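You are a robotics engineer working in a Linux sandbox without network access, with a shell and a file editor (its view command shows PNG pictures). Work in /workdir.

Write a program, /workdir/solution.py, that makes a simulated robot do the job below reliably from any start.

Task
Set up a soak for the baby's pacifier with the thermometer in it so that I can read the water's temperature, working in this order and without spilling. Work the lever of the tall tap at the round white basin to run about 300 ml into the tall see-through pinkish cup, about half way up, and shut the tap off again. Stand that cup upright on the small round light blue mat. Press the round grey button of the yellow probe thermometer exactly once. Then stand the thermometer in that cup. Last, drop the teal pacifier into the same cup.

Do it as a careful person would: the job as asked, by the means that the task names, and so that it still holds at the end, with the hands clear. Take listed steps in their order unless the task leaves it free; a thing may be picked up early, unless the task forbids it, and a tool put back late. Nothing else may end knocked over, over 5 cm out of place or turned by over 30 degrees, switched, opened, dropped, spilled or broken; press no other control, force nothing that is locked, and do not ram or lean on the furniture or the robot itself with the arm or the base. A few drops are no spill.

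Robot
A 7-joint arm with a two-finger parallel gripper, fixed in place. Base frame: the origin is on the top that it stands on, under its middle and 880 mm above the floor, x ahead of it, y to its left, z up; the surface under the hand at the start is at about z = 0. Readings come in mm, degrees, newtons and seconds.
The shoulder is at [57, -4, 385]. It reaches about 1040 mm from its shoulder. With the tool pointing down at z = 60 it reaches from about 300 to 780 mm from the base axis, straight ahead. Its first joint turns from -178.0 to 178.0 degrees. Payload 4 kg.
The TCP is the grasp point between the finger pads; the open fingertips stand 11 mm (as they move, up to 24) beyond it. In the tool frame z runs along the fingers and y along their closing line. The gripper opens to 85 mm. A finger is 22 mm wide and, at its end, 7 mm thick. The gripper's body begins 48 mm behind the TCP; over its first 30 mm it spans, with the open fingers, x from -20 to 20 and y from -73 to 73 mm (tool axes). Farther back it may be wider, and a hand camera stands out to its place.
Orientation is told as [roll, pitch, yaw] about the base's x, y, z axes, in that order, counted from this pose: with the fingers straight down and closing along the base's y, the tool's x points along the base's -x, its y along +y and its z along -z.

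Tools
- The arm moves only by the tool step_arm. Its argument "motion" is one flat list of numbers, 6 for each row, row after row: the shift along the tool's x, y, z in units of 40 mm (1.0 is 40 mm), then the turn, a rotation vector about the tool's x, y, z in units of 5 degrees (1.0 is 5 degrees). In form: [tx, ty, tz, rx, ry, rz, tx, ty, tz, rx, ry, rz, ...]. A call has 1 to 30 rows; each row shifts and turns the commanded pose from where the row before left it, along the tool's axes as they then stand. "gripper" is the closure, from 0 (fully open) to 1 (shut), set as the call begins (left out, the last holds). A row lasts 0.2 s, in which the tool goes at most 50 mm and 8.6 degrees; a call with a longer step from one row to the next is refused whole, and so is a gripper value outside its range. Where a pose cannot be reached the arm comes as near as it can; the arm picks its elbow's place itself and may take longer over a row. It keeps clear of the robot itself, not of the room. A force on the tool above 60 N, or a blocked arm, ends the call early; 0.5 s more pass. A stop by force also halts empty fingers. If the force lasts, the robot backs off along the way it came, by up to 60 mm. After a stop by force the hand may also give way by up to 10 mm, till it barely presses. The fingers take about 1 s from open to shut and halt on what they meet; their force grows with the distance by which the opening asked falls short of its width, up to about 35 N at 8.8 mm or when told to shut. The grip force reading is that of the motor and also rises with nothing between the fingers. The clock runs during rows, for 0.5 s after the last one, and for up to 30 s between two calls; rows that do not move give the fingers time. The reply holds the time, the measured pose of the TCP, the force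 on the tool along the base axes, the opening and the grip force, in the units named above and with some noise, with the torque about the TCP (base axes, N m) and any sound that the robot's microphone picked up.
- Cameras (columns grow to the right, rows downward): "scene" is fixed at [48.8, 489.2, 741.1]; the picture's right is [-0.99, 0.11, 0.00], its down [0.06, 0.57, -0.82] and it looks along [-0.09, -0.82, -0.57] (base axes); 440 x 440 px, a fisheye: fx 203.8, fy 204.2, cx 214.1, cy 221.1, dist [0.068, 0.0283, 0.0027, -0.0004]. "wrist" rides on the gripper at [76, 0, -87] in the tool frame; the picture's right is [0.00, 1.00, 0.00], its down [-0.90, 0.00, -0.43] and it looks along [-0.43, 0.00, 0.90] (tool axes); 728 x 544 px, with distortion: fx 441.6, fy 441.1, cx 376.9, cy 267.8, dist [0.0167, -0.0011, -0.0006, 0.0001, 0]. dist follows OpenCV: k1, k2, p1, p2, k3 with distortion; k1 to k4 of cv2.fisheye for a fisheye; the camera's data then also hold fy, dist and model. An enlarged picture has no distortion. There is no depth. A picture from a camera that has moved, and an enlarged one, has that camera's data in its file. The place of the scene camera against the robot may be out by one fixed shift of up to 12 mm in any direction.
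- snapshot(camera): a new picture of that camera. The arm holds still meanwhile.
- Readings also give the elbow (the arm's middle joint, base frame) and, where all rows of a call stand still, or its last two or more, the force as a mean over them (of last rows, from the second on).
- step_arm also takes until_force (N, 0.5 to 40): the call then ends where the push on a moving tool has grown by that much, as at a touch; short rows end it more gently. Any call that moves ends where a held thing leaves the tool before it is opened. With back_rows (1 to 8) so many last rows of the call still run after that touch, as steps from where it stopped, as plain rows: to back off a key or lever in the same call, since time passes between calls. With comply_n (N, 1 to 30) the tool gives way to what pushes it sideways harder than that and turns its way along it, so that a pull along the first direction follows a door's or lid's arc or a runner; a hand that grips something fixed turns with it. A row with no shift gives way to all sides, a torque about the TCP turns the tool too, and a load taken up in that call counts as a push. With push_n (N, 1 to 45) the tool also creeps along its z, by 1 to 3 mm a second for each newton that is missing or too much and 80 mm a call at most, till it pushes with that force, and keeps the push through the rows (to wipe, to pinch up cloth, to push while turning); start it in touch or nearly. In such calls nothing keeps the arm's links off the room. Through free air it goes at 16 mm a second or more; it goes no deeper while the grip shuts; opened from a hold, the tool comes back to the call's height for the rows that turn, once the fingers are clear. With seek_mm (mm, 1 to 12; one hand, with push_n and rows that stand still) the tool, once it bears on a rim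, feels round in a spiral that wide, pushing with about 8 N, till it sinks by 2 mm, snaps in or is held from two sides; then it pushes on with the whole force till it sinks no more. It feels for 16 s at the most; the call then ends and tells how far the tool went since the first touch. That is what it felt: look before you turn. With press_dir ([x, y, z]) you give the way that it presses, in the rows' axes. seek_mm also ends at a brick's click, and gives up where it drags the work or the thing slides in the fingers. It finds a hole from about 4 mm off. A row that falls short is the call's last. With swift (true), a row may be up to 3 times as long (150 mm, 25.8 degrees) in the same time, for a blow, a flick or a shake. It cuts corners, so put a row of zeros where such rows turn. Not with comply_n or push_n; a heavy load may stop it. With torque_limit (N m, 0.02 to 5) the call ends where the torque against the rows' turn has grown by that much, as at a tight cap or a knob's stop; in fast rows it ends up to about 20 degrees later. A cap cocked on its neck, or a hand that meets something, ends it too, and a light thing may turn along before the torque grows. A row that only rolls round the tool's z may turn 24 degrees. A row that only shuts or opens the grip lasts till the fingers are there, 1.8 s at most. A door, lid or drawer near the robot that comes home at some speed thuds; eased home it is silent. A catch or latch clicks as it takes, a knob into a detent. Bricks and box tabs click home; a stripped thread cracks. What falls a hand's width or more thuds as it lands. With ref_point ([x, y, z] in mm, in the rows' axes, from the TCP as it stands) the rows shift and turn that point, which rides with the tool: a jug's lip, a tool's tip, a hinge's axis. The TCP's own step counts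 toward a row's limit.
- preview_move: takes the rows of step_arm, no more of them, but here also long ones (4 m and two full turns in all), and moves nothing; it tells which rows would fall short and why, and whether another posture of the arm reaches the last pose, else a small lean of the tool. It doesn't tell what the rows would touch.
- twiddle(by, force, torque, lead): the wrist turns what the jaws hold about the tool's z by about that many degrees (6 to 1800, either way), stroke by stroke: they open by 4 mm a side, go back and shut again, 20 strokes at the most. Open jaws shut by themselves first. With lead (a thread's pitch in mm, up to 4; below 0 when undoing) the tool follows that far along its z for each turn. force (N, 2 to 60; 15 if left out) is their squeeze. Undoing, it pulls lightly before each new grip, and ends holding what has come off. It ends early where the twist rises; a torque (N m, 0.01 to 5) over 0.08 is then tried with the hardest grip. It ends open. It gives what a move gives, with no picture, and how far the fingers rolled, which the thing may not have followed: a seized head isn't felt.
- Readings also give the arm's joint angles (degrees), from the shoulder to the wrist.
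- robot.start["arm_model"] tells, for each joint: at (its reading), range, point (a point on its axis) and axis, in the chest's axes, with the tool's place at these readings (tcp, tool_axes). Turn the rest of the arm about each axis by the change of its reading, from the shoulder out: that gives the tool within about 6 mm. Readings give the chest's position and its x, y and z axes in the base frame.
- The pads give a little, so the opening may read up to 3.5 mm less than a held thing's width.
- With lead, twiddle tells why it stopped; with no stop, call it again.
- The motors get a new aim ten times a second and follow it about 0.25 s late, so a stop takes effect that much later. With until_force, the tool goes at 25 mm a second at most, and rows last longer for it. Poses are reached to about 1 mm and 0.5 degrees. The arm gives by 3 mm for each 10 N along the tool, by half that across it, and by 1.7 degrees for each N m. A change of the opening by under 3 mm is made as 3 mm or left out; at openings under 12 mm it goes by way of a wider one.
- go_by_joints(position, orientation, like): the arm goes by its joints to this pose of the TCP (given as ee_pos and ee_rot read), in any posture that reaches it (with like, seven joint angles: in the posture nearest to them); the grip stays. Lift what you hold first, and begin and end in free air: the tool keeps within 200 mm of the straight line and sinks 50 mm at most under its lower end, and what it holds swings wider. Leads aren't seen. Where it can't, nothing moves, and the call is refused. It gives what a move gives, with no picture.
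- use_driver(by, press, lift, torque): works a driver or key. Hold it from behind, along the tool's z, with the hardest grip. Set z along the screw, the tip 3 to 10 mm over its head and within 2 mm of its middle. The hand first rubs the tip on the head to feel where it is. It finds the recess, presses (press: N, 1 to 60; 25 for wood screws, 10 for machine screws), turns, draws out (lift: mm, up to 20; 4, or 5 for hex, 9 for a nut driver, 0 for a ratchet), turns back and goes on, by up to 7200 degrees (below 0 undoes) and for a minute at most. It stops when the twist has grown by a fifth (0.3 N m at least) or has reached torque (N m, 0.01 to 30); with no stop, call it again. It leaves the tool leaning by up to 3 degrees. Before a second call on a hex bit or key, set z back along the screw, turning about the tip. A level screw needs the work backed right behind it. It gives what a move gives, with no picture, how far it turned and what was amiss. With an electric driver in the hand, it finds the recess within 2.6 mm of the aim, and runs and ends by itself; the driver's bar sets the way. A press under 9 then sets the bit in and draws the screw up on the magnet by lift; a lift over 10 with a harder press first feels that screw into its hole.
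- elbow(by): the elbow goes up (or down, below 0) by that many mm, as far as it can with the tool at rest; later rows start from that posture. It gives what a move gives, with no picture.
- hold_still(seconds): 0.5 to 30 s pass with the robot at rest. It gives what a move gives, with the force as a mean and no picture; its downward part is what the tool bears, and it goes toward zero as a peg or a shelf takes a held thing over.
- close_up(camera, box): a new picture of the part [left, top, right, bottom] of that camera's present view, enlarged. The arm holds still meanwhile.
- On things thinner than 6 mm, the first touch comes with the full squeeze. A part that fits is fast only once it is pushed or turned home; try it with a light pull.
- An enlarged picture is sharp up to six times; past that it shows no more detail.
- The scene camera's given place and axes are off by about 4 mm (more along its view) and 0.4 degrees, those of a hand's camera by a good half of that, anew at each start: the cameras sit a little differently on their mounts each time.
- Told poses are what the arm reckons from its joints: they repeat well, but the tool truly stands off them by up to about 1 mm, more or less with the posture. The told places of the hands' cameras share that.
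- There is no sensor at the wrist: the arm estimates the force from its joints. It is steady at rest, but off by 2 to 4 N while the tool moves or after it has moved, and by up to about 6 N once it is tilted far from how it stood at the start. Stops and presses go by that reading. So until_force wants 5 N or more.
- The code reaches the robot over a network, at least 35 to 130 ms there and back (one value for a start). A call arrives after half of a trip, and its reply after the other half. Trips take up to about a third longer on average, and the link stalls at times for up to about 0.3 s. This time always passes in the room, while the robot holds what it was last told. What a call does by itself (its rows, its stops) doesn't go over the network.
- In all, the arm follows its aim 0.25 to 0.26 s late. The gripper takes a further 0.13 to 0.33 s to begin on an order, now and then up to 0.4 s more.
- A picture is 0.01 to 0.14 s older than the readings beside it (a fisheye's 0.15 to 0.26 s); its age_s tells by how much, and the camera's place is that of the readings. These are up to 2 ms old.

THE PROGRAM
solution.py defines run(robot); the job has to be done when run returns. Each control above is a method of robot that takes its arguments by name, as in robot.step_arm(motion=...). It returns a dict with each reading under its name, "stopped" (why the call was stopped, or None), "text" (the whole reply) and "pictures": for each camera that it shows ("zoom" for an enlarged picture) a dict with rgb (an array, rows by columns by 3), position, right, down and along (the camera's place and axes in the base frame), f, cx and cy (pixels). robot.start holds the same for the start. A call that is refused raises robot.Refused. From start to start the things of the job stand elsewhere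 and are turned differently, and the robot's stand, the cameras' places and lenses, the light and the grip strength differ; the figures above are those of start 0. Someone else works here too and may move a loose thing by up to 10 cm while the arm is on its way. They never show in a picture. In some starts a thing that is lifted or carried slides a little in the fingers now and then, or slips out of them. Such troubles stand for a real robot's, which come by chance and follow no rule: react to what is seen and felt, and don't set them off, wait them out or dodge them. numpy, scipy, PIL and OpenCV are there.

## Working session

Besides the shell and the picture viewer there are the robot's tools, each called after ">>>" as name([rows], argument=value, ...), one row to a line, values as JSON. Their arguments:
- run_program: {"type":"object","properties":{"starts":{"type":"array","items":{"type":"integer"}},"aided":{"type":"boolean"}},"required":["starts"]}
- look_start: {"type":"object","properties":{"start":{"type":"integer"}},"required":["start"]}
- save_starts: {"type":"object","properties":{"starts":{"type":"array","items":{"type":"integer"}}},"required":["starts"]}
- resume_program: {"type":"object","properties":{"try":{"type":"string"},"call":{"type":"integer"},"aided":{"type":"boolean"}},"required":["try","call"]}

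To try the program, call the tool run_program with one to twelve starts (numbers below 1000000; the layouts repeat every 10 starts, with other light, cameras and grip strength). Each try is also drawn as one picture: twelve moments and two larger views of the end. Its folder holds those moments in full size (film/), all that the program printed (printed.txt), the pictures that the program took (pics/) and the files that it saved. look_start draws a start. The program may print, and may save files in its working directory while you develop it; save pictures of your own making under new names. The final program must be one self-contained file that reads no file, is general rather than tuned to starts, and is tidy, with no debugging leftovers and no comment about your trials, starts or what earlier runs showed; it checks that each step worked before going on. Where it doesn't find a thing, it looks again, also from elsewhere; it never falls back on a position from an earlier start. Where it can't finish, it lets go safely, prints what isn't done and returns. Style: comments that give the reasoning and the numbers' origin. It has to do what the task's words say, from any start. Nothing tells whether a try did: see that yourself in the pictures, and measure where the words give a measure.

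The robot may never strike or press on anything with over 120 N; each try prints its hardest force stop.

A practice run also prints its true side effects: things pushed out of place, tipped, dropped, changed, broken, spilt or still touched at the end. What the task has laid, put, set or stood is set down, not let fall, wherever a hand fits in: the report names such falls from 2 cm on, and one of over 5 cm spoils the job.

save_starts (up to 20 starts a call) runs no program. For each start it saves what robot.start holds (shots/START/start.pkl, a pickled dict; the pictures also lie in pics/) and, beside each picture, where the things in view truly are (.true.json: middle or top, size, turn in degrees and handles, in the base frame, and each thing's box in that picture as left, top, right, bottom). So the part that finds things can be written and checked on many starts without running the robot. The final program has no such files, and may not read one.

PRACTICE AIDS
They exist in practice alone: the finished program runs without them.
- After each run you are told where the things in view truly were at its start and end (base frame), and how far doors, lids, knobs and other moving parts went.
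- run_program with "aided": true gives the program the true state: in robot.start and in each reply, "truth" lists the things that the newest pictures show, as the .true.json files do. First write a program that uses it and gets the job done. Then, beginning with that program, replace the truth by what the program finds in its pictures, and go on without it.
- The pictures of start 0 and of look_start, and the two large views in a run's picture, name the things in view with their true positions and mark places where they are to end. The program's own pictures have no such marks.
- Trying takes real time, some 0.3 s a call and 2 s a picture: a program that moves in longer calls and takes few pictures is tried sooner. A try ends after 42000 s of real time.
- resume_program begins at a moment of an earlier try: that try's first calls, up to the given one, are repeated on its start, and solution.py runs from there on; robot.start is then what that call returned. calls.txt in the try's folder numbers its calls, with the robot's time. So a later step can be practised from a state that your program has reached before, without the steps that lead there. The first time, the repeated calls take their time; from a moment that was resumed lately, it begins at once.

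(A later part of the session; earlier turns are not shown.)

```bash
cd /workdir; cat src/f_job.py
```

```text
# ---------------------------------------------------------------- the job

# For each loose thing: its finder, the score that counts as found (other things in this room score
# less), its shape, the distance and slant of a close look, and the openings that show it is held.
Thing = namedtuple("Thing", "find enough points distance slant widths")
THINGS = {
    "cup": Thing(find_cup, 0.52, CUP_POINTS, 360, 25, (3, 15)),
    "mat": Thing(find_mat, 0.42, lathe([(0, 0), (MAT_R, 0)]), 330, 15, None),
    "thermometer": Thing(find_thermometer, 0.53, THERMOMETER_POINTS, 280, 5, (23, 33)),
    "pacifier": Thing(find_pacifier, 0.5, PACIFIER_POINTS, 300, 10, (5, 22)),
}
# Middles of pictures (basin's frame) that together cover the counter between the basin and the robot.
COUNTER_PARTS = [(-270, -120, 0), (-200, 200, 0), (-500, 110, 0)]
MORE_PARTS = [(-170, -220, 0), (-600, 220, 0), (-380, -200, 0), (-60, 120, 0), (-620, -20, 0), (-330, 60, 0)]

WANTED_ML, CLOSE_ENOUGH_ML = 300.0, 22.0
TAP_ANGLE, USUAL_FLOW = 12.0, 18.0  # a gentle stream, and about how many ml a second that gives
TAP_RAMP = 1.3                      # seconds' worth of water that runs while opening and shutting
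ATTEMPTS = 4                        # at each step of the job


class Job:
    def __init__(self, robot):
        self.robot, self.room = robot, Room()
        self.arm = Arm(robot, self.room)
        self.seen = {}         # name: the newest Sighting
        self.view = None       # the picture of the newest Sighting
        self.holding = None    # the name of what is in the hand, and the way by which it was taken
        self.way_out = []      # poses that lead back into free air
        self.lever = None      # the shut lever, as last seen
        self.tap_open = False  # until a picture has shown the lever shut again
        self.pressed = False
        self.misses = 0        # grips in a row that closed on nothing

    # ------------------------------------------------------------ looking

    def survey(self):
        """Find the basin from high up, then learn what stands on the counter."""
        arm, room = self.arm, self.room
        views = [View(self.robot.start["pictures"]["wrist"], arm)]
        ahead = azimuth_of(arm.position - arm.model.points[1])
        for side in (0, -50, 50, -100, 100):
            try:  # upper arm upright and hand straight down: the highest view there is
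                arm.swing(np.array([ahead + side, -3, 0, 85, 0, 83, np.copysign(160, arm.joints[6])]))
            except self.robot.Refused:
                continue
            views.append(arm.look())
            drain = find_drain(views[-1])
            if drain.score < 0.65:
                continue
            views.append(arm.look_at(drain.place + 200 * UP, 560, 38))
            arm.camera_shift = camera_shift(views, arm)[0]
            view = arm.look()
            drain = find_drain(view)
            basin, score = find_basin(view, drain.place)
            if drain.score > 0.65 and score > 0.5:
                break
        else:
            raise Failed("the basin and its tap were not found")
        room.set_basin(basin)
        beside = arm.look_at(basin.to_base([0, -160, 240]), 450, 50, basin.azimuth - 50)
        room.set_basin(fit_basin([view, beside], [*basin.origin[:2], basin.azimuth], [5, 5, 1.5])[0])
        for part in COUNTER_PARTS:
            self.scan(room.basin.to_base(part), 540, THINGS)
        room.floor = 0.0

    def scan(self, target, distance, wanted=()):
        """Five pictures, from which the room learns what stands there. Of each wanted thing the best sight is kept."""
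        views = self.arm.look_from_above(target, distance, (None, 0, 90, 180, 270), 45)
        self.room.add_edges(edge_points([views[i] for i in (0, 1, 3, 2, 4)]))
        for name, view in itertools.product(wanted, views[:3]):
            sighting = THINGS[name].find(view)
            if sighting.score > (self.seen[name].score if name in self.seen else THINGS[name].enough):
                self.seen[name] = sighting
        for name, sighting in self.seen.items():
            self.note(name, sighting)

    def in_basin(self, place):
        return level_distance(place, self.room.basin.origin) < BASIN_R - CUP_RIM_R

    def note(self, name, sighting):
        if name == "cup":
            on_mat = "mat" in self.seen and level_distance(sighting.place, self.seen["mat"].place) < 30
            ground = BASIN_FLOOR if self.in_basin(sighting.place) else MAT_HEIGHT * on_mat
            sighting = sighting._replace(place=at_height(sighting.place, ground))
        self.seen[name] = sighting
        self.room.set_thing(name, sighting.place + THINGS[name].points @ turn(UP, sighting.angle).T)
        return sighting

    def spot(self, name, view, near=None):
        """The thing as this picture shows it, or None."""
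        sighting = THINGS[name].find(view, near)
        expected = near is not None and level_distance(sighting.place, near) < 20  # then less proof will do
        if sighting.score < THINGS[name].enough * (0.8 if expected else 1.0):
            return None
        self.view = view
        return self.note(name, sighting)

    def look_closely(self, name):
        """Look where the thing last was; if it does not show, from either side and farther off."""
        thing, last = THINGS[name], self.seen[name].place
        middle = last + thing.points[:, 2].mean() * UP
        # In the basin the tap is in the way from above, and the water's level shows best aslant.
        slant = 45 if self.in_basin(last) else thing.slant
        for side, farther in ((0, 0), (50, 90), (-50, 90)):
            try:
                view = self.arm.look_at(middle, thing.distance + farther, slant, azimuth_of(last) + side)
            except NoWay:
                continue
            if self.spot(name, view, last):
                return self.seen[name]
        return None

    def locate(self, name):
        """Where the thing is now. Someone may have moved it, so the whole counter is searched if need be."""
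        if name in self.seen and self.look_closely(name):
            return self.seen[name]
        for side, part in itertools.product((0, -40), COUNTER_PARTS + MORE_PARTS):
            middle = self.room.basin.to_base(part)
            try:
                view = self.arm.look_at(middle, 480, 5, azimuth_of(middle) + side)
            except NoWay:
                continue
            if self.spot(name, view) and self.look_closely(name):
                return self.seen[name]
        raise Failed(f"the {name} was not found")

    def coloured_in_cup(self, colour, heights):
        """Points that have a colour in two pictures from 120 mm apart, or None if their bulk is not in the cup."""
        foot = self.seen["cup"].place
        views = self.arm.look_from_above(foot + 100 * UP, 300, azimuth_of(foot) + np.array([90, -90]), 60)
        points = coloured_points(views, colour, foot, heights)
        if len(points) < 50:  # the teat alone fills about 100
            return None
        middle = np.median(points, axis=0) - foot
        return points if level_distance(middle, np.zeros(3)) < cup_radius(middle[2]) - 5 else None

    def thermometer_in_cup(self):
        """Points of the yellow body where it stands in the cup, or None if it does not."""
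        body = self.coloured_in_cup(lambda view: view.yellow > 0.35, (80, 185))
        if body is not None:
            self.seen.pop("thermometer", None)
            self.room.set("thermometer", body)
        return body

    def pacifier_in_cup(self):
        return self.coloured_in_cup(pacifier_colours, (0, CUP_HEIGHT)) is not None

    # ------------------------------------------------------------ taking and letting go

    def come_over(self, name, ways_to, opening):
        """Bring the open hand just before a thing. Returns that pose and the next, fitted to a look from there."""
        arm = self.arm
        for _ in range(4):
            first = self.locate(name)
            if self.room.crowded(first.place):  # from farther off, tall things hide their own far sides
                self.scan(first.place, 380)
            ways, costs = ways_to(first)
            chosen = arm.reach(ways, costs, f"the {name}", opening=opening, ignore=(name, "counter"))
            self.way_out = [arm.entry]
            second = self.spot(name, arm.look(), first.place)
            if second:
                way = ways_to(second)[0][chosen]
                if np.linalg.norm(way[0][0] - ways[chosen][0][0]) < 8:  # else its clearance is in doubt
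                    arm.move(*way[0])
                    self.way_out = [way[0], arm.entry]
                    return way
            self.back_out()
        raise Failed(f"the {name} was never where it had just been seen")

    def back_out(self, speed=150.0):
        while self.way_out:
            pose = self.way_out.pop(0)
            if np.linalg.norm(pose[0] - self.arm.position) > 5:
                self.arm.move(*pose, speed=speed)

    def has_hold(self, name):
        low, high = THINGS[name].widths
        return low < self.arm.opening < high

    def take(self, name, ways_to, opening):
        """Close the hand on a thing. Returns the thing's place and axes in the tool frame."""
        arm = self.arm
        way = self.come_over(name, ways_to, opening)
        if arm.feel(*way[-1], force=8) and np.linalg.norm(arm.position - way[-1][0]) > 4:
            raise Failed(f"the fingers met something on their way to the {name}")
        arm.grip(0)
        if not self.has_hold(name):
            width, self.misses = arm.opening, self.misses + 1
            arm.grip(opening)
            raise Failed(f"the fingers closed to {width:.0f} mm, so not on the {name}")
        self.holding, self.misses = (name, way, opening), 0
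        thing = self.seen[name]
        held = arm.axes.T @ (thing.place - arm.position), arm.axes.T @ turn(UP, thing.angle)
        points = held[0] + THINGS[name].points @ held[1].T
        points = points[np.unique(np.round(points / 22), axis=0, return_index=True)[1]]
        arm.load = np.c_[points, np.full(len(points), 8.0)]
        self.room.forget(name)
        return held

    def check_hold(self):
        if not self.has_hold(self.holding[0]):
            raise Failed(f"the {self.holding[0]} has slipped out of the fingers")

    def release(self, way_out):
        self.arm.grip(self.holding[2])
        self.holding, self.arm.load, self.way_out = None, NO_LOAD, way_out
        self.back_out()

    def set_down(self, pose):
        """Lower what is held till it bears. If that is early, a second touch has to confirm it."""
        arm = self.arm
        for _ in range(4):
            height = arm.position[2]
            touched = arm.feel(*lifted(pose, -10), speed=15, force=6)
            self.check_hold()
            if touched and (arm.position[2] < pose[0][2] + 3 or height - arm.position[2] < 2):
                return
            if not touched:
                break
        raise Failed(f"the {self.holding[0]} did not come to stand where it should")

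    def recover(self):
        """After a failure: put back what is still held, get into free air, and see that the tap is shut."""
        arm = self.arm
        if self.holding:
            name, way, _ = self.holding
            arm.grip(0)
            if self.has_hold(name):
                self.back_out()
                if name == "cup":
                    self.carry_cup(self.seen["cup"].place)
                else:
                    arm.reach([way], [0], f"put the {name} back", gap=-20, load=NO_LOAD)
                    arm.move(*way[-2])
                    arm.feel(*way[-1])
                    self.release(way[-2::-1])
            self.holding, arm.load = None, NO_LOAD
            self.note(name, self.seen[name])
        self.back_out()
        self.make_sure_tap_is_shut()

    # ------------------------------------------------------------ the cup

    def carry_cup(self, goal, watch_mat=False):
        """Carry the held cup, upright, and stand it with its foot at `goal`."""
        arm, door = self.arm, self.room.basin.to_base(BASIN_DOOR)
        held = cup_grip(np.zeros(3), 0)
        start = arm.position - arm.axes @ held[1].T @ held[0]
        far = level_distance(start, goal) > 60
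        ways, costs = [], []
        for (azimuth, cost), extra in itertools.product(about_radial(goal), (0, 50, 100) if far else (0,)):
            ends = [door if self.in_basin(end) else at_height(end, CARRY_HEIGHT + extra) for end in (start, goal)]
            # Seen from behind and from the right, the mat is hidden neither by cup nor by fingers.
            lookout = [ends[1] - 70 * heading(azimuth) - 110 * heading(azimuth + 90)] * watch_mat
            leave = (arm.position + ends[0] - start, arm.axes)
            way = [leave] + [cup_grip(foot, azimuth) for foot in lookout + ends[1:]] if far else []
            ways.append(way + [cup_grip(goal + 25 * UP, azimuth)])
            costs.append(cost + extra / 10)
        way = arm.choose(ways, costs, "carry the cup")
        for leg, pose in enumerate(way):
            arm.move(*pose, speed=130)
            self.check_hold()
            if far and watch_mat and leg == 1:
                mat = self.spot("mat", arm.look(), goal)
                if mat and level_distance(mat.place, goal) > 4:
                    return self.carry_cup(mat.place)
        self.set_down(lifted(way[-1], -25))
        self.note("cup", Sighting(goal, 1.0))
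        self.release([lifted(way[-1], 50)])

    def move_cup(self, goal, watch_mat=False):
        self.take("cup", ways_to_cup, 38)
        self.way_out = [lifted((self.arm.position, self.arm.axes), 25)]
        self.back_out(speed=60)
        self.check_hold()
        self.carry_cup(goal, watch_mat)

    def cup_under_spout(self):
        """See that the cup stands where the stream falls, well clear of its wall."""
        goal = at_height(self.room.basin.to_base(SPOUT), BASIN_FLOOR)
        for _ in range(4):
            if "cup" in self.seen and not self.in_basin(self.seen["cup"].place):
                self.move_cup(goal)
            elif level_distance(self.locate("cup").place, goal) < 10:
                return self.seen["cup"].place
            else:
                self.move_cup(goal)
        raise Failed("the cup does not stay under the spout")

    def mat_under_cup(self):
        """The mat if it shows under or beside the cup, else None. From above the cup hides it."""
        foot = self.locate("cup").place
        mat = find_mat_under(self.view, foot)
        for side in (30, -30):
            if mat.score < 0.55:
                mat = find_mat_under(self.arm.look_at(foot + 40 * UP, 380, 45, azimuth_of(foot) + side), foot)
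        return self.note("mat", mat) if mat.score >= 0.55 else None

    def cup_on_mat(self):
        """See that the cup's whole foot is on the mat, which is 10 mm wider all round."""
        for _ in range(4):
            mat = None if self.in_basin(self.seen["cup"].place) else self.mat_under_cup()
            if mat and level_distance(self.seen["cup"].place, mat.place) < 8:
                return
            self.move_cup((mat or self.locate("mat")).place, watch_mat=True)
        raise Failed("the cup does not stay on the mat")

    # ------------------------------------------------------------ the tap

    def see_lever(self, widest):
        """The lever as a picture from here shows it, or None if that is more open than `widest`."""
        lever = find_lever(self.arm.look(), self.room.basin)
        return lever if lever.score > 0.5 and lever.angle < widest else None

    def work_lever(self, seconds):
        """Take the lever, hold it open for some seconds (if any), and press it shut."""
        arm, basin = self.arm, self.room.basin
        ways, costs = ways_to_lever(self.lever or Sighting(basin.to_base(LEVER_PIVOT), 0.0), basin)
        chosen = arm.reach(ways, costs, "the lever", opening=42, ignore=("lever",))
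        self.way_out = [arm.entry]
        if self.tap_open:
            arm.grip(70)  # wide enough to catch a lever that was left open
        else:  # its angle reads up to 3 degrees off, but by the same from the same pose
            self.lever = self.see_lever(4.5)
            if self.lever is None:
                raise Failed("the lever was not seen shut")
        before, grip = ways_to_lever(self.lever, basin)[0][chosen]
        arm.move(*before)
        self.way_out = [before, arm.entry]
        if arm.feel(*grip, force=10):
            raise Failed("the fingers met something on their way to the lever")
        self.tap_open, angle = True, TAP_ANGLE if seconds else 0.0
        arm.grip(6)

        def poses(first, last, rows):
            return lever_poses(grip, self.lever.place, basin, np.linspace(first, last, rows + 1))

        try:
            if not 8 < arm.opening < 16:
                raise Failed(f"the fingers closed to {arm.opening:.0f} mm, so not on the lever")
            if seconds and not arm.follow(poses(0, angle, 3)[1:], start=grip):
                arm.take(self.robot.hold_still(seconds=max(seconds - TAP_RAMP, 0.5)))
        finally:
            # Aiming 2.5 degrees past upright takes up the give of the arm and the pads.
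            shutting = poses(angle, -2.5, 4)
            arm.follow(shutting[1:], start=shutting[0])
            arm.grip(42)
        arm.move(*self.way_out.pop(0))
        self.tap_open = self.see_lever(self.lever.angle + 1.5) is None
        self.back_out()

    def make_sure_tap_is_shut(self):
        for _ in range(2):
            if self.tap_open:
                self.work_lever(0)
        if self.tap_open:
            raise Failed("the tap may not be shut")

    def water_in_cup(self):
        level, score = water_level(self.view, self.seen["cup"].place)
        return water_volume(level) if score > 0.4 else 0.0

    def fill_cup(self):
        """The hand cannot watch the cup from the lever, so the water is run in timed parts and measured."""
        self.cup_under_spout()
        volume, flow = self.water_in_cup(), None
        for _ in range(6):
            missing = WANTED_ML - volume
            if missing < CLOSE_ENOUGH_ML:
                print(f"The cup holds about {volume:.0f} ml.")
                return
            # Till the flow has been measured, go for half, so that twice the usual flow does no harm.
            seconds = np.clip(missing / flow if flow else missing / 2 / USUAL_FLOW, TAP_RAMP + 0.5, 25)
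            self.work_lever(float(seconds))
            self.make_sure_tap_is_shut()
            self.cup_under_spout()
            before, volume = volume, self.water_in_cup()
            if volume < before + 10:
                raise Failed("no water was seen to have run into the cup")
            flow = (volume - before) / seconds
        raise Failed(f"the cup holds only about {volume:.0f} ml")

    # ------------------------------------------------------------ thermometer and pacifier

    def press_button(self):
        """Press till it clicks or lights up, harder each time it does neither, and never again after that."""
        arm = self.arm
        for force in (10, 20, 35):
            if self.pressed:
                break
            above, touch = self.come_over("thermometer", ways_to_button, 52)[-2:]
            was_lit = display_is_lit(self.view, self.seen["thermometer"])
            arm.grip(0)
            arm.move(*lifted(touch, 8), speed=80)
            # Rows of 1 mm through the button's 2 mm of travel and the arm's give, then up in the same call.
            depth = int(4 + 0.3 * force)
            heights = list(range(7, -depth - 1, -1)) + [-depth + 6 * k for k in (1, 2, 3, 4)]
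            arm.follow([lifted(touch, height) for height in heights], until_force=force, back_rows=4)
            self.pressed = any(line.startswith("heard") and "click" in line
                               for line in arm.reply["text"].splitlines())
            arm.move(*above)
            arm.grip(52)
            view = arm.look()
            thermometer = self.spot("thermometer", view) or self.seen["thermometer"]
            self.pressed |= bool(display_is_lit(view, thermometer) != was_lit)
            self.back_out()
        if not self.pressed:
            raise Failed("the button neither clicked nor lit the display")

    def lower_thermometer(self):
        """Take the thermometer, lower it into the cup tip first, and let it lean on the rim."""
        arm = self.arm
        held = self.take("thermometer", ways_to_thermometer, 52)
        first, first_pose = arm.look(), (arm.position + arm.axes @ held[0], arm.axes @ held[1])
        self.back_out()
        self.check_hold()
        foot = self.locate("cup").place

        def as_held_now(held):  # it may have slid in the fingers since
            self.check_hold()
            (middle, axes), score = fit_held_thermometer(
                first, first_pose, arm.look(), (arm.position + arm.axes @ held[0], arm.axes @ held[1]))
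            if score < 0.5:
                raise Failed("the thermometer sits askew in the fingers")
            return arm.axes.T @ (middle - arm.position), arm.axes.T @ axes

        held = as_held_now(held)
        chosen = arm.reach(*ways_into_cup(foot, held), "the cup", opening=52, load=NO_LOAD)
        for leg in range(3):
            held = as_held_now(held)
            way = ways_into_cup(foot, held)[0][chosen]
            self.way_out = way[:leg][::-1] + [arm.entry]
            touched = arm.feel(*way[leg], force=7)
            if touched and np.linalg.norm(arm.position - way[2][0]) > 12:
                raise Failed("the thermometer met something on its way into the cup")
        self.check_hold()
        self.room.set("thermometer", arm.position + (held[0] + THERMOMETER_POINTS @ held[1].T) @ arm.axes.T)
        self.release([way[3], lifted(way[3], 40)])

    def stand_thermometer(self, again):
        if not (again and self.thermometer_in_cup() is not None):
            self.lower_thermometer()
            if self.thermometer_in_cup() is None:
                raise Failed("the thermometer is not seen standing in the cup")

    def lower_pacifier(self):
        """Take the pacifier by its teat and let it go just inside the rim, beside the thermometer."""
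        arm = self.arm
        # The fingertips stay above the shield, unless a miss suggests that it lies on its side.
        lowest = 3.0 if self.misses % 2 else 13.0
        held = self.take("pacifier", lambda pacifier: ways_to_pacifier(pacifier, lowest), 32)
        self.way_out.insert(0, lifted((arm.position, arm.axes), 8))
        self.back_out()
        self.check_hold()
        foot = self.locate("cup").place
        body = self.thermometer_in_cup()
        if body is None:
            raise Failed("the thermometer is no longer seen in the cup")
        ways, costs = ways_to_drop(foot, azimuth_of(foot - body.mean(axis=0)), held)
        above, drop = ways[arm.reach(ways, costs, "the cup", opening=32, load=NO_LOAD)]
        self.way_out = [above, arm.entry]
        arm.feel(*drop, force=7)
        self.check_hold()
        self.release(self.way_out)

    def drop_pacifier(self, again):
        if not (again and self.pacifier_in_cup()):
            self.lower_pacifier()
            if not self.pacifier_in_cup():
                raise Failed("the pacifier is not seen in the cup")


def run(robot):
    job = Job(robot)
    steps = [("look over the counter", lambda again: job.survey()),
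             ("run 300 ml into the cup", lambda again: job.fill_cup()),
             ("stand the cup on the mat", lambda again: job.cup_on_mat()),
             ("press the thermometer's button", lambda again: job.press_button()),
             ("stand the thermometer in the cup", job.stand_thermometer),
             ("drop the pacifier into the cup", job.drop_pacifier)]
    troubles = 0
    while steps and troubles <= ATTEMPTS:
        try:
            if troubles:
                job.recover()
            if troubles == ATTEMPTS:
                break
            steps[0][1](troubles > 0)
            steps, troubles = steps[1:], 0
        except (Failed, robot.Refused) as trouble:
            print(f"Trying to {steps[0][0]}: {trouble}.")
            troubles += 1
    print("Not done: " + "; ".join(what for what, _ in steps) + "." if steps else "All done.")
```

```bash
cd /workdir; cat src/c_view.py src/d_find.py
```

```text
# ---------------------------------------------------------------- pictures

class View:
    """A wrist picture without distortion, in colours that do not depend on the light.

    Its images are NaN where the fingers hide the view.
    """

    def __init__(self, picture, arm):
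        self.eye = picture["position"] + arm.axes @ arm.camera_shift
        self.axes = np.column_stack([picture["right"], picture["down"], picture["along"]])
        self.lens = np.array([[picture["f"], 0, picture["cx"]],
                              [0, picture.get("fy", picture["f"]), picture["cy"]], [0, 0, 1]])
        self.size = picture["rgb"].shape[1::-1]
        maps = cv2.initUndistortRectifyMap(self.lens, np.array(picture.get("dist", np.zeros(5))),
                                           None, self.lens, self.size, cv2.CV_32FC1)
        rgb = cv2.remap(cv2.GaussianBlur(np.float32(picture["rgb"]), (0, 0), 0.6), *maps,
                        cv2.INTER_LINEAR, borderValue=(np.nan,) * 3)
        self.unmasked = np.log(rgb.mean(axis=2) + 12)
        rgb[self.hand_mask(arm)] = np.nan
        # Logarithms turn shade into an offset. The brighter, colourless part of any picture here
        # is white tile or basin, which gives the colour of the light.
        log = np.log(rgb + 12)
        seen = log[::3, ::3].reshape(-1, 3)
        seen = seen[(seen.max(axis=1) < np.log(262)) & (np.ptp(seen, axis=1) < 0.3)]
        bright = seen[seen.mean(axis=1) >= np.median(seen.mean(axis=1))]
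        red, green, blue = np.moveaxis(log - np.median(bright, axis=0), -1, 0)
        self.light = (red + green + blue) / 3
        self.red = red - green    # above 0 toward red, below 0 toward teal
        self.blue = blue - green  # above 0 toward blue, below 0 toward yellow
        self.metal = -self.light / 4 - 10 * blur(self.blue, 1.0)  # nickel is 0.04 yellower than tile
        self.yellow = -self.blue - np.maximum(self.red, 0)  # leaves out wood and the brown floor

    def hand_mask(self, arm):
        """Where the fingers are: their outline in the tool frame, 2 mm too wide for mounting play."""
        mask = np.zeros(self.size[::-1], np.uint8)
        tip, half = finger_reach(arm.opening), arm.opening / 2
        for side in (-1, 1):
            pad = itertools.product((-12, 12), (half - 2, half + 9), (tip, tip - 42))
            link = [(x, half + y, tip - back) for x in (-12, 9)
                    for y, back in ((9, 14), (15, 32), (-2, 42), (18, 50))]
            knuckle = [(x, y, z) for x in (-20, 19) for y, z in
                       ((half - 1, tip - 44), (half + 16, tip - 46), (14, -58), (70, -62))]
            for part in (list(pad), link, knuckle):
                corners = arm.position + (np.array(part) * [1, side, 1]) @ arm.axes.T
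                cv2.fillConvexPoly(mask, cv2.convexHull(np.int32(self.project(corners))), 1)
        return mask > 0

    def project(self, points):
        local = (points - self.eye) @ self.axes @ self.lens.T
        return np.clip(local[..., :2] / np.maximum(local[..., 2:], 1.0), -5000, 5000)

    def rays(self, pixels):
        """Directions through pixels, scaled to 1 along the view."""
        pixels = np.concatenate([pixels, np.ones_like(pixels)[..., :1]], axis=-1)
        return pixels @ (self.axes @ np.linalg.inv(self.lens)).T

    def on_plane(self, pixels, z):
        rays = self.rays(pixels)
        return self.eye + rays * (z - self.eye[2]) / np.minimum(rays[..., 2:], -1e-3)

    def sample(self, image, points):
        """Values of one of this view's images where it shows these points; NaN where it does not."""
        pixels = self.project(points).reshape(-1, 2)
        padded = np.zeros((-(-len(pixels) // 1024) * 1024, 2), np.float32)  # remap wants short rows
        padded[:len(pixels)] = pixels
        values = cv2.remap(image, padded.reshape(-1, 1024, 2), None, cv2.INTER_LINEAR,
                           borderValue=np.nan)
        return values.ravel()[:len(pixels)].reshape(points.shape[:-1])


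def blur(image, sigma):
    """A Gaussian mean that leaves NaNs out."""
    known = np.isfinite(image)
    weight = cv2.GaussianBlur(np.float32(known), (0, 0), sigma)
    return cv2.GaussianBlur(np.where(known, image, 0), (0, 0), sigma) / np.maximum(weight, 1e-3)


def edge_points(views):
    """Points in space on the edges that five pictures show: one, and two pairs on either side of it.

    Level planes are swept from the floor up; an edge lies on the plane on which the pictures agree.
    Of each pair the better match counts, as an edge may be hidden from one side.
    """
    first = views[0]
    details = [np.float32(v.light - blur(v.light, 3)) for v in views]  # without the moving shadows
    detail = np.nan_to_num(details[0])
    slope = np.hypot(*np.gradient(cv2.GaussianBlur(first.light, (0, 0), 1.0)))
    rows, columns = np.nonzero(slope[::2, ::2] > 0.012)
    rows, columns = 2 * rows, 2 * columns
    # Even steps in 1/distance are even steps in the picture: about half a pixel each.
    heights = first.eye[2] - 1 / np.linspace(1 / 1500, 1 / max(first.eye[2] - 270, 170), 160)
    costs = np.empty((len(heights), len(rows)), np.float32)
    to_rays = first.axes @ np.linalg.inv(first.lens)
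    for k, z in enumerate(heights):
        mismatch = []
        for view, other in zip(views[1:], details[1:]):
            plane = np.eye(3) + np.outer(first.eye - view.eye, UP) / (z - first.eye[2])
            warped = cv2.warpPerspective(other, view.lens @ view.axes.T @ plane @ to_rays, first.size,
                                         flags=cv2.INTER_LINEAR | cv2.WARP_INVERSE_MAP, borderValue=np.nan)
            hidden = np.isnan(warped)
            warped[hidden] = -detail[hidden]
            unlike = cv2.blur((warped - detail) ** 2, (7, 7))[rows, columns]
            mismatch.append(unlike / (cv2.blur(warped ** 2 + detail ** 2, (7, 7))[rows, columns] + 1e-5))
        costs[k] = np.minimum(*mismatch[:2]) + np.minimum(*mismatch[2:])
    best, lowest = costs.argmin(axis=0), costs.min(axis=0)
    rival = np.where(np.abs(np.arange(len(heights))[:, None] - best) > 6, costs, 4).min(axis=0)
    sure = (lowest < 0.3) & (rival > 1.5 * lowest + 0.12)
    points = first.on_plane(np.c_[columns, rows][sure], heights[best[sure], None])
    # A false match stands alone, a true one among its neighbours along the edge.
    company = cKDTree(points).query_ball_point(points, 9.0, return_length=True)
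    return points[(points[:, 2] > 12) & (company >= 8)]

# ---------------------------------------------------------------- finding things
# Each finder gives a score of up to 1: the share of the thing's outline that the picture bears out.

Sighting = namedtuple("Sighting", "place score angle", defaults=[0.0])
ROUND = heading(np.arange(0, 360, 7.5))


def contrast(view, image, points, outward, width, full):
    """Mean over an outline of how much `image` is higher inside it; `full` is a clear step."""
    inside, outside = (view.sample(image, points + side * width * outward) for side in (-1, 1))
    return np.nan_to_num(np.tanh((inside - outside) / full)).mean(axis=-1)


def climb(score, start, spans):
    """Best parameters near `start`: a grid round the best so far, finer in each round.

    The first span is a length. Outlines are probed half that wide, and 1.5 mm at the last.
    """
    best, spans = np.array(start, float), np.array(spans, float)
    grid = np.array(list(itertools.product((0, -0.5, 0.5, -1, 1), repeat=len(best))))
    while True:
        trials = best + grid * spans
        scores = score(trials, max(spans[0] / 2, 1.5))
        best = trials[np.argmax(scores)]
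        if spans[0] < 0.6:
            return best, scores.max()
        spans *= 0.6


def search(view, score, step, near=None):
    """Best place (x, y) on the counter for a round thing, anywhere in reach or `near` a point."""
    middle, half = (np.zeros(2), 1100) if near is None else (near[:2], 140)
    ticks = np.arange(-half, half, step)
    places = middle + np.stack(np.meshgrid(ticks, ticks), -1).reshape(-1, 2)
    pixels = view.project(raised(places, 0)[:, 0])
    places = places[np.all((pixels > 0) & (pixels < view.size), axis=1)
                    & (level_distance(places, middle) < half)]
    if not len(places):
        return middle, 0.0
    scores = np.concatenate([score(part, step) for part in np.array_split(places, len(places) // 4000 + 1)])
    fits = []
    for _ in range(3):
        fits.append(climb(score, places[np.argmax(scores)], [step, step]))
        scores[level_distance(places, fits[-1][0]) < 40] = -1
    return max(fits, key=lambda fit: fit[1])


def raised(places, z):
    """Rows of (x, y, ...) as points at a height, shaped to have an outline added."""
    return np.c_[places[:, :2], np.full(len(places), z)][:, None]


def camera_shift(views, arm):
    """How far the camera sits from its told place (tool frame), by where the open fingers show.

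    The last view is from the arm's present pose. The brightest of all leaves only the fingers dark.
    """
    dark = -np.fmax.reduce([view.unmasked for view in views])
    half, tip = arm.opening / 2, finger_reach(arm.opening)
    edges = [((8.3, half + 1.5, tip), (8.3, half + 6, tip), (0.8, 0, 0.6)),  # from, to, outward
             ((6, half, tip), (-7, half, tip), (0, -1, 0)),
             ((-11.3, half, tip - 5), (-11.3, half, tip - 30), (0, -1, 0))]
    points = np.vstack([np.linspace(a, b, 10) for a, b, _ in edges])
    outward = np.repeat([edge[2] for edge in edges], 10, axis=0)
    points, outward = (np.vstack([v, v * [1, -1, 1]]) for v in (points, outward))

    def score(shifts, width):
        seen = arm.position + (points - shifts[:, None]) @ arm.axes.T
        return contrast(views[-1], dark, seen, outward @ arm.axes.T, width / 3, 1.0)

    return climb(score, np.zeros(3), [6, 6, 6])


def find_drain(view):
    """The drain: a dark disc on a plain white floor, with the basin's rim round it."""
    light = blur(view.light, 1.5)

    def score(places, width):
        middle = raised(places, DRAIN_HEIGHT)
        dark = contrast(view, -light, middle + DRAIN_R * ROUND[::2], ROUND[::2], max(width, 3), 0.25)
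        floor = view.sample(light, middle + np.vstack([r * ROUND[::2] for r in (32, 48)]))
        plain = np.nan_to_num(np.exp(-floor.std(axis=1) / 0.15))
        return dark * plain

    place, strength = search(view, score, 7)
    rim = [view.sample(light, at_height(place, BASIN_HEIGHT) + (BASIN_R + d) * ROUND) for d in (-8, 0, 8)]
    marked = np.mean(np.ptp(rim, axis=0) > 0.05)
    return Sighting(at_height(place, 0), strength * min(1.0, 2 * marked))


def tube_score(view, middle, along, radius, width, sides=(-1, 1)):
    """Outline of tubes of brushed nickel, which is darker and yellower than wall and basin.

    Of a tube that runs upward, side 1 is the right one.
    """
    right = np.cross(middle - view.eye, along)
    right /= np.linalg.norm(right, axis=-1, keepdims=True)
    return np.mean([contrast(view, view.metal, middle + radius * side * right, side * right, width, 0.3)
                    for side in sides], axis=0)


def tap_score(view, frames, width):
    """How well the tap above the basin's rim fits, for rows of the basin's (x, y, azimuth)."""
    rods = TAP_TUBES[1:] + [(LEVER_PIVOT + np.outer([0.3, 0.95], LEVER_PIN), LEVER_R)]
    lines = [polyline(corners, 10.0) for corners, _ in rods]
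    radii = np.vstack([np.full((len(line), 1), rod[1]) for line, rod in zip(lines, rods)])
    along = np.vstack([np.gradient(line, axis=0) for line in lines])
    axes = Rotation.from_euler("z", frames[:, 2:], degrees=True).as_matrix().transpose(0, 2, 1)
    return tube_score(view, raised(frames, 0) + np.vstack(lines) @ axes, along @ axes, radii, width)


def fit_basin(views, start, spans):
    """The basin's frame, from the drain and the tap."""
    def score(frames, width):
        drain = raised(frames, DRAIN_HEIGHT) + DRAIN_R * ROUND
        return np.mean([0.7 * tap_score(v, frames, width)
                        + 0.3 * contrast(v, -v.light, drain, ROUND, width, 0.3) for v in views], axis=0)

    frame, strength = climb(score, start, spans)
    return Basin(*frame), strength


def find_basin(view, drain):
    """Try the tap on all sides of the drain, then fit the whole."""
    frames = np.c_[np.tile(drain[:2], (360, 1)), np.arange(-180, 180)]
    return fit_basin([view], frames[np.argmax(tap_score(view, frames, 6))], [8, 8, 2])


def find_lever(view, basin):
    """Pivot and angle of a lever that is about shut.

    The pin's left edge may lie in front of the riser, so only its right edge counts, and the
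    riser only from where it shows above the pin.
    """
    riser, riser_r = basin.to_base(np.linspace((0, -250, 205), (0, -250, 275), 12)), TAP_TUBES[1][1]

    def score(rows, width):  # rows hold a shift away from the wall, and the angle
        shift = rows[:, None, :1] * basin.axes[:, 1]
        pins = Rotation.from_euler("x", -rows[:, 1:], degrees=True).apply(LEVER_PIN)[:, None] @ basin.axes.T
        pin = basin.to_base(LEVER_PIVOT) + shift + np.linspace(0.35, 0.92, 12)[:, None] * pins
        return (tube_score(view, riser + shift, UP, riser_r, width)
                + tube_score(view, pin, pins, LEVER_R, width, sides=[1])) / 2

    rows = np.array(list(itertools.product(np.arange(-10, 11, 2.0), np.arange(-2, 7, 2.0))))
    (shift, angle), strength = climb(score, rows[np.argmax(score(rows, 3))], [3, 3])
    return Sighting(basin.to_base(LEVER_PIVOT + [0, shift, 0]), strength, angle)


def cup_outline(view, feet):
    """The cup's silhouette: its foot where the wall faces the camera, elsewhere its rim."""
    foot = feet + CUP_FOOT_R * ROUND
    normal = ROUND - UP * (CUP_RIM_R - CUP_FOOT_R) / CUP_HEIGHT
    facing = np.sum(normal * (view.eye - foot), axis=-1, keepdims=True) > 0
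    return np.where(facing, foot, feet + CUP_RIM_R * ROUND + CUP_HEIGHT * UP)


def find_cup(view, near=None):
    """Middle of the upright cup's foot, on the counter or as high as `near`.

    The cup tints what is behind it pink by 0.05 to 0.15; the room's other pink things have 0.3.
    """
    # Teal and yellow are levelled off, so that they do not pass for the cup's surround.
    pink = np.maximum(blur(view.red + view.blue, 1.5), -0.04) + 0 * view.light
    foot_z = 0.0 if near is None else near[2]

    def score(places, width):
        feet = raised(places, foot_z)
        too_pink = (view.sample(pink, feet + lathe([(25, 10), (30, 120)], 40)) > 0.21).mean(axis=1)
        return contrast(view, pink, cup_outline(view, feet), ROUND, max(width, 4), 0.04) - too_pink

    place, strength = search(view, score, 8, near)
    return Sighting(at_height(place, foot_z), strength)


def pale_teal(view):
    """Near 1 for the mat's light blue-green, which is paler than the teal things."""
    return np.exp(-((view.red + 0.33) / 0.22) ** 2)


def find_mat(view, near=None):
    """Middle of the bare mat's top."""
    colour = pale_teal(view)

    def score(places, width):
        middle = raised(places, MAT_HEIGHT)
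        filled = np.nan_to_num(view.sample(colour, middle + 20 * ROUND[::4])).mean(axis=1)
        return filled * contrast(view, colour, middle + MAT_R * ROUND, ROUND, width, 0.3)

    place, strength = search(view, score, 8, near)
    return Sighting(at_height(place, MAT_HEIGHT), strength)


def find_mat_under(view, foot):
    """Middle of the mat under or beside the cup, by the third or more of its edge that still shows."""
    colour = pale_teal(view)
    cv2.fillConvexPoly(colour, cv2.convexHull(np.int32(view.project(foot + CUP_POINTS))), np.nan)

    def score(places, width):
        middle = raised(places, MAT_HEIGHT)
        shown = np.isfinite(view.sample(colour, middle + (MAT_R - width) * ROUND)).mean(axis=1)
        return contrast(view, colour, middle + MAT_R * ROUND, ROUND, width, 0.3) / np.maximum(shown, 1 / 3)

    place, strength = search(view, score, 4, foot)
    return Sighting(at_height(place, MAT_HEIGHT), strength)


def blobs(view, mask, z, smallest, largest):
    """The mask's patches of a given area (mm2), each as its pixels' points on the level z."""
    labels, _ = ndimage.label(mask)
    for number, box in enumerate(ndimage.find_objects(labels), 1):
        rows, columns = np.nonzero(labels[box] == number)
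        points = view.on_plane(np.c_[columns + box[1].start, rows + box[0].start], z)
        depth = (points - view.eye) @ view.axes[:, 2]
        area = np.sum((depth / view.lens[0, 0]) ** 2 * depth / (view.eye[2] - z))
        if smallest < area < largest:
            yield points


def thermometer_score(view, origins, axes, width):
    """How well the thermometer fits, for rows of its middle and its axes (along, across, up)."""
    def place(points):
        return origins[:, None] + np.asarray(points, float) @ axes.transpose(0, 2, 1)

    # The body's outline, but for where the display lies across it.
    side = [((u, v * BODY_HALF_WIDTH, 0), (0, v, 0)) for u in (-80, -72, -64, -56, -48, -17, -10) for v in (-1, 1)]
    side += [((u, v, 0), (d, 0, 0)) for u, d in zip(BODY_ENDS, (-1, 1)) for v in (-9, -5, 5, 9)]
    points, outward = place([s[0] for s in side]), place([s[1] for s in side]) - origins[:, None]
    facing = np.sum(outward * (view.eye - points), axis=-1, keepdims=True) > 0
    points = points + np.where(facing, -5, 5) * axes[:, None, :, 2]
    body = contrast(view, view.yellow, points, outward, width, 0.2)
    outward = ROUND[::4] @ axes.transpose(0, 2, 1)
    button = contrast(view, -view.yellow, place([BUTTON - 2 * UP]) + BUTTON_R * outward, outward, min(width, 3), 0.2)
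    rod = place([(u, 0, 0) for u in range(5, 80, 8)])
    probe = np.minimum(*(contrast(view, -view.light, rod + 3 * across, across, 3, 0.2)
                         for across in (axes[:, None, :, 1], -axes[:, None, :, 1])))
    return 0.7 * body + 0.2 * button + 0.1 * probe


def find_thermometer(view, near=None):
    """The lying thermometer's middle, and the azimuth toward its tip."""
    def score(rows, width):  # rows hold the middle of the yellow body, which the pictures fix best
        axes = Rotation.from_euler("z", rows[:, 2:], degrees=True).as_matrix()
        return thermometer_score(view, raised(rows, 7)[:, 0] - np.mean(BODY_ENDS) * axes[..., 0], axes, width)

    fits = [(np.zeros(3), 0.0)]
    # The body is 0.6 yellow, but only 0.17 where a lamp glares on it.
    for points in itertools.chain(*(blobs(view, view.yellow > least, 12, 400, 3500) for least in (0.35, 0.12))):
        # The patch is the longer part of the body, up to the display, or the whole body.
        middle = points.mean(axis=0)
        rows = np.array([[*(middle + shift * heading(a))[:2], a] for a in range(0, 360, 10) for shift in (0, 9, 18)])
        fits.append(climb(score, rows[np.argmax(score(rows, 5))], [8, 8, 8]))
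    row, strength = max(fits, key=lambda fit: fit[1])
    return Sighting(at_height(row, 7) - np.mean(BODY_ENDS) * heading(row[2]), strength, row[2])


def thermometer_face(view, middles, axes, width=0.0):
    """What a picture shows on and round the thermometer's upper face: 1 for yellow, else 0."""
    face = np.array(list(itertools.product(np.arange(-95, 5, 1.5), np.arange(-19.5, 20, 1.5), [6.0])))
    yellow = blur(np.clip(view.yellow / 0.6, 0, 1), 1 + 2 * width) + 0 * view.light
    return view.sample(yellow, middles[:, None] + face @ axes.transpose(0, 2, 1))


def fit_held_thermometer(first, first_pose, view, pose):
    """The held thermometer's pose (middle, axes) near `pose`, by its looks in a first picture.

    Between the pads it can only slide in their plane and turn about the closing line.
    """
    middle, axes = pose

    def poses(rows):  # shifts along it and out of its display, and a turn about the grip
        turned = axes @ Rotation.from_euler("y", rows[:, 2:], degrees=True).as_matrix()
        return middle + rows[:, :2] @ axes[:, ::2].T + GRIP_AT * (axes - turned)[..., 0], turned

    def score(rows, width):
        looks = thermometer_face(first, first_pose[0][None], first_pose[1][None], width - 1.5)
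        unlike = np.ma.masked_invalid(thermometer_face(view, *poses(rows), width - 1.5) - looks) ** 2
        return 1 - unlike.mean(axis=1).filled(1) / np.nanvar(looks)

    row, strength = max((climb(score, [0, 0, angle], [10, 8, 10]) for angle in (0, -20, 20)),
                        key=lambda fit: fit[1])
    middles, turned = poses(row[None])
    return (middles[0], turned[0]), strength


def find_pacifier(view, near=None):
    """The teat's bulb, a round cream patch next to strong teal, and the long way of the teal shield."""
    teal = blur(view.red, 1.0) + 0 * view.light < -0.45
    cream = (blur(view.blue, 1.0) < -0.16) & (view.red > -0.1)
    fits = [Sighting(np.zeros(3), 0.0)]
    for bulb in blobs(view, cream, BULB_HEIGHT, 70, 450):
        middle = bulb.mean(axis=0)
        for shield in blobs(view, teal, 9, 150, 1400):
            touching = cKDTree(view.project(shield)).query(view.project(bulb))[0].min() < 4
            if touching and np.ptp(shield, axis=0).max() < 55:
                rim = contrast(view, -view.blue, middle + BULB_R * ROUND, ROUND, 4, 0.15)
                long_way = np.linalg.eigh(np.cov(shield[:, :2].T))[1][:, 1]
                fits.append(Sighting(middle, rim, azimuth_of(long_way)))
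    return max(fits, key=lambda fit: fit.score)


def water_level(view, foot):
    """Height of the water above the cup's foot: its surface is a disc darker and bluer than the cup."""
    wet = -blur(view.red, 1.0) * 3 - view.light

    def score(levels, width):
        radii = cup_radius(levels[:, :1, None]) - CUP_WALL
        return contrast(view, wet, foot + levels[:, :1, None] * UP + radii * ROUND, ROUND, width, 0.3)

    levels = np.arange(CUP_FLOOR, CUP_HEIGHT)[:, None]
    level, strength = climb(score, levels[np.argmax(score(levels, 2.5))], [3])
    return level[0], strength


def display_is_lit(view, thermometer):
    """The digits glow cyan on a black field; they cover about a quarter of it."""
    field = DISPLAY + np.array(list(itertools.product(np.arange(-7, 7, 0.5), np.arange(-15, 15, 0.5), [0])))
    points = thermometer.place + field @ turn(UP, thermometer.angle).T
    return np.mean((view.sample(view.red, points) < -0.15) & (view.sample(view.light, points) > -0.9)) > 0.04


def pacifier_colours(view):
    """Broad patches of the shield's teal or the teat's cream: not the digits, nor a fringe of yellow."""
    teal, cream = (view.red < -0.4) & (view.light < -0.3), (view.blue < -0.1) & (view.blue > -0.4)
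    return ndimage.binary_opening(teal, np.ones((5, 5))) | ndimage.binary_opening(cream, np.ones((5, 5)))


def coloured_points(views, colour, foot, heights):
    """Points in and round the cup, 4 mm apart, that have a colour in every one of the views."""
    ticks = np.arange(-88, 89, 4.0)
    points = foot + np.array(list(itertools.product(ticks, ticks, np.arange(*heights, 4.0))))
    return points[np.all([view.sample(np.float32(colour(view)), points) > 0.5 for view in views], axis=0)]
```

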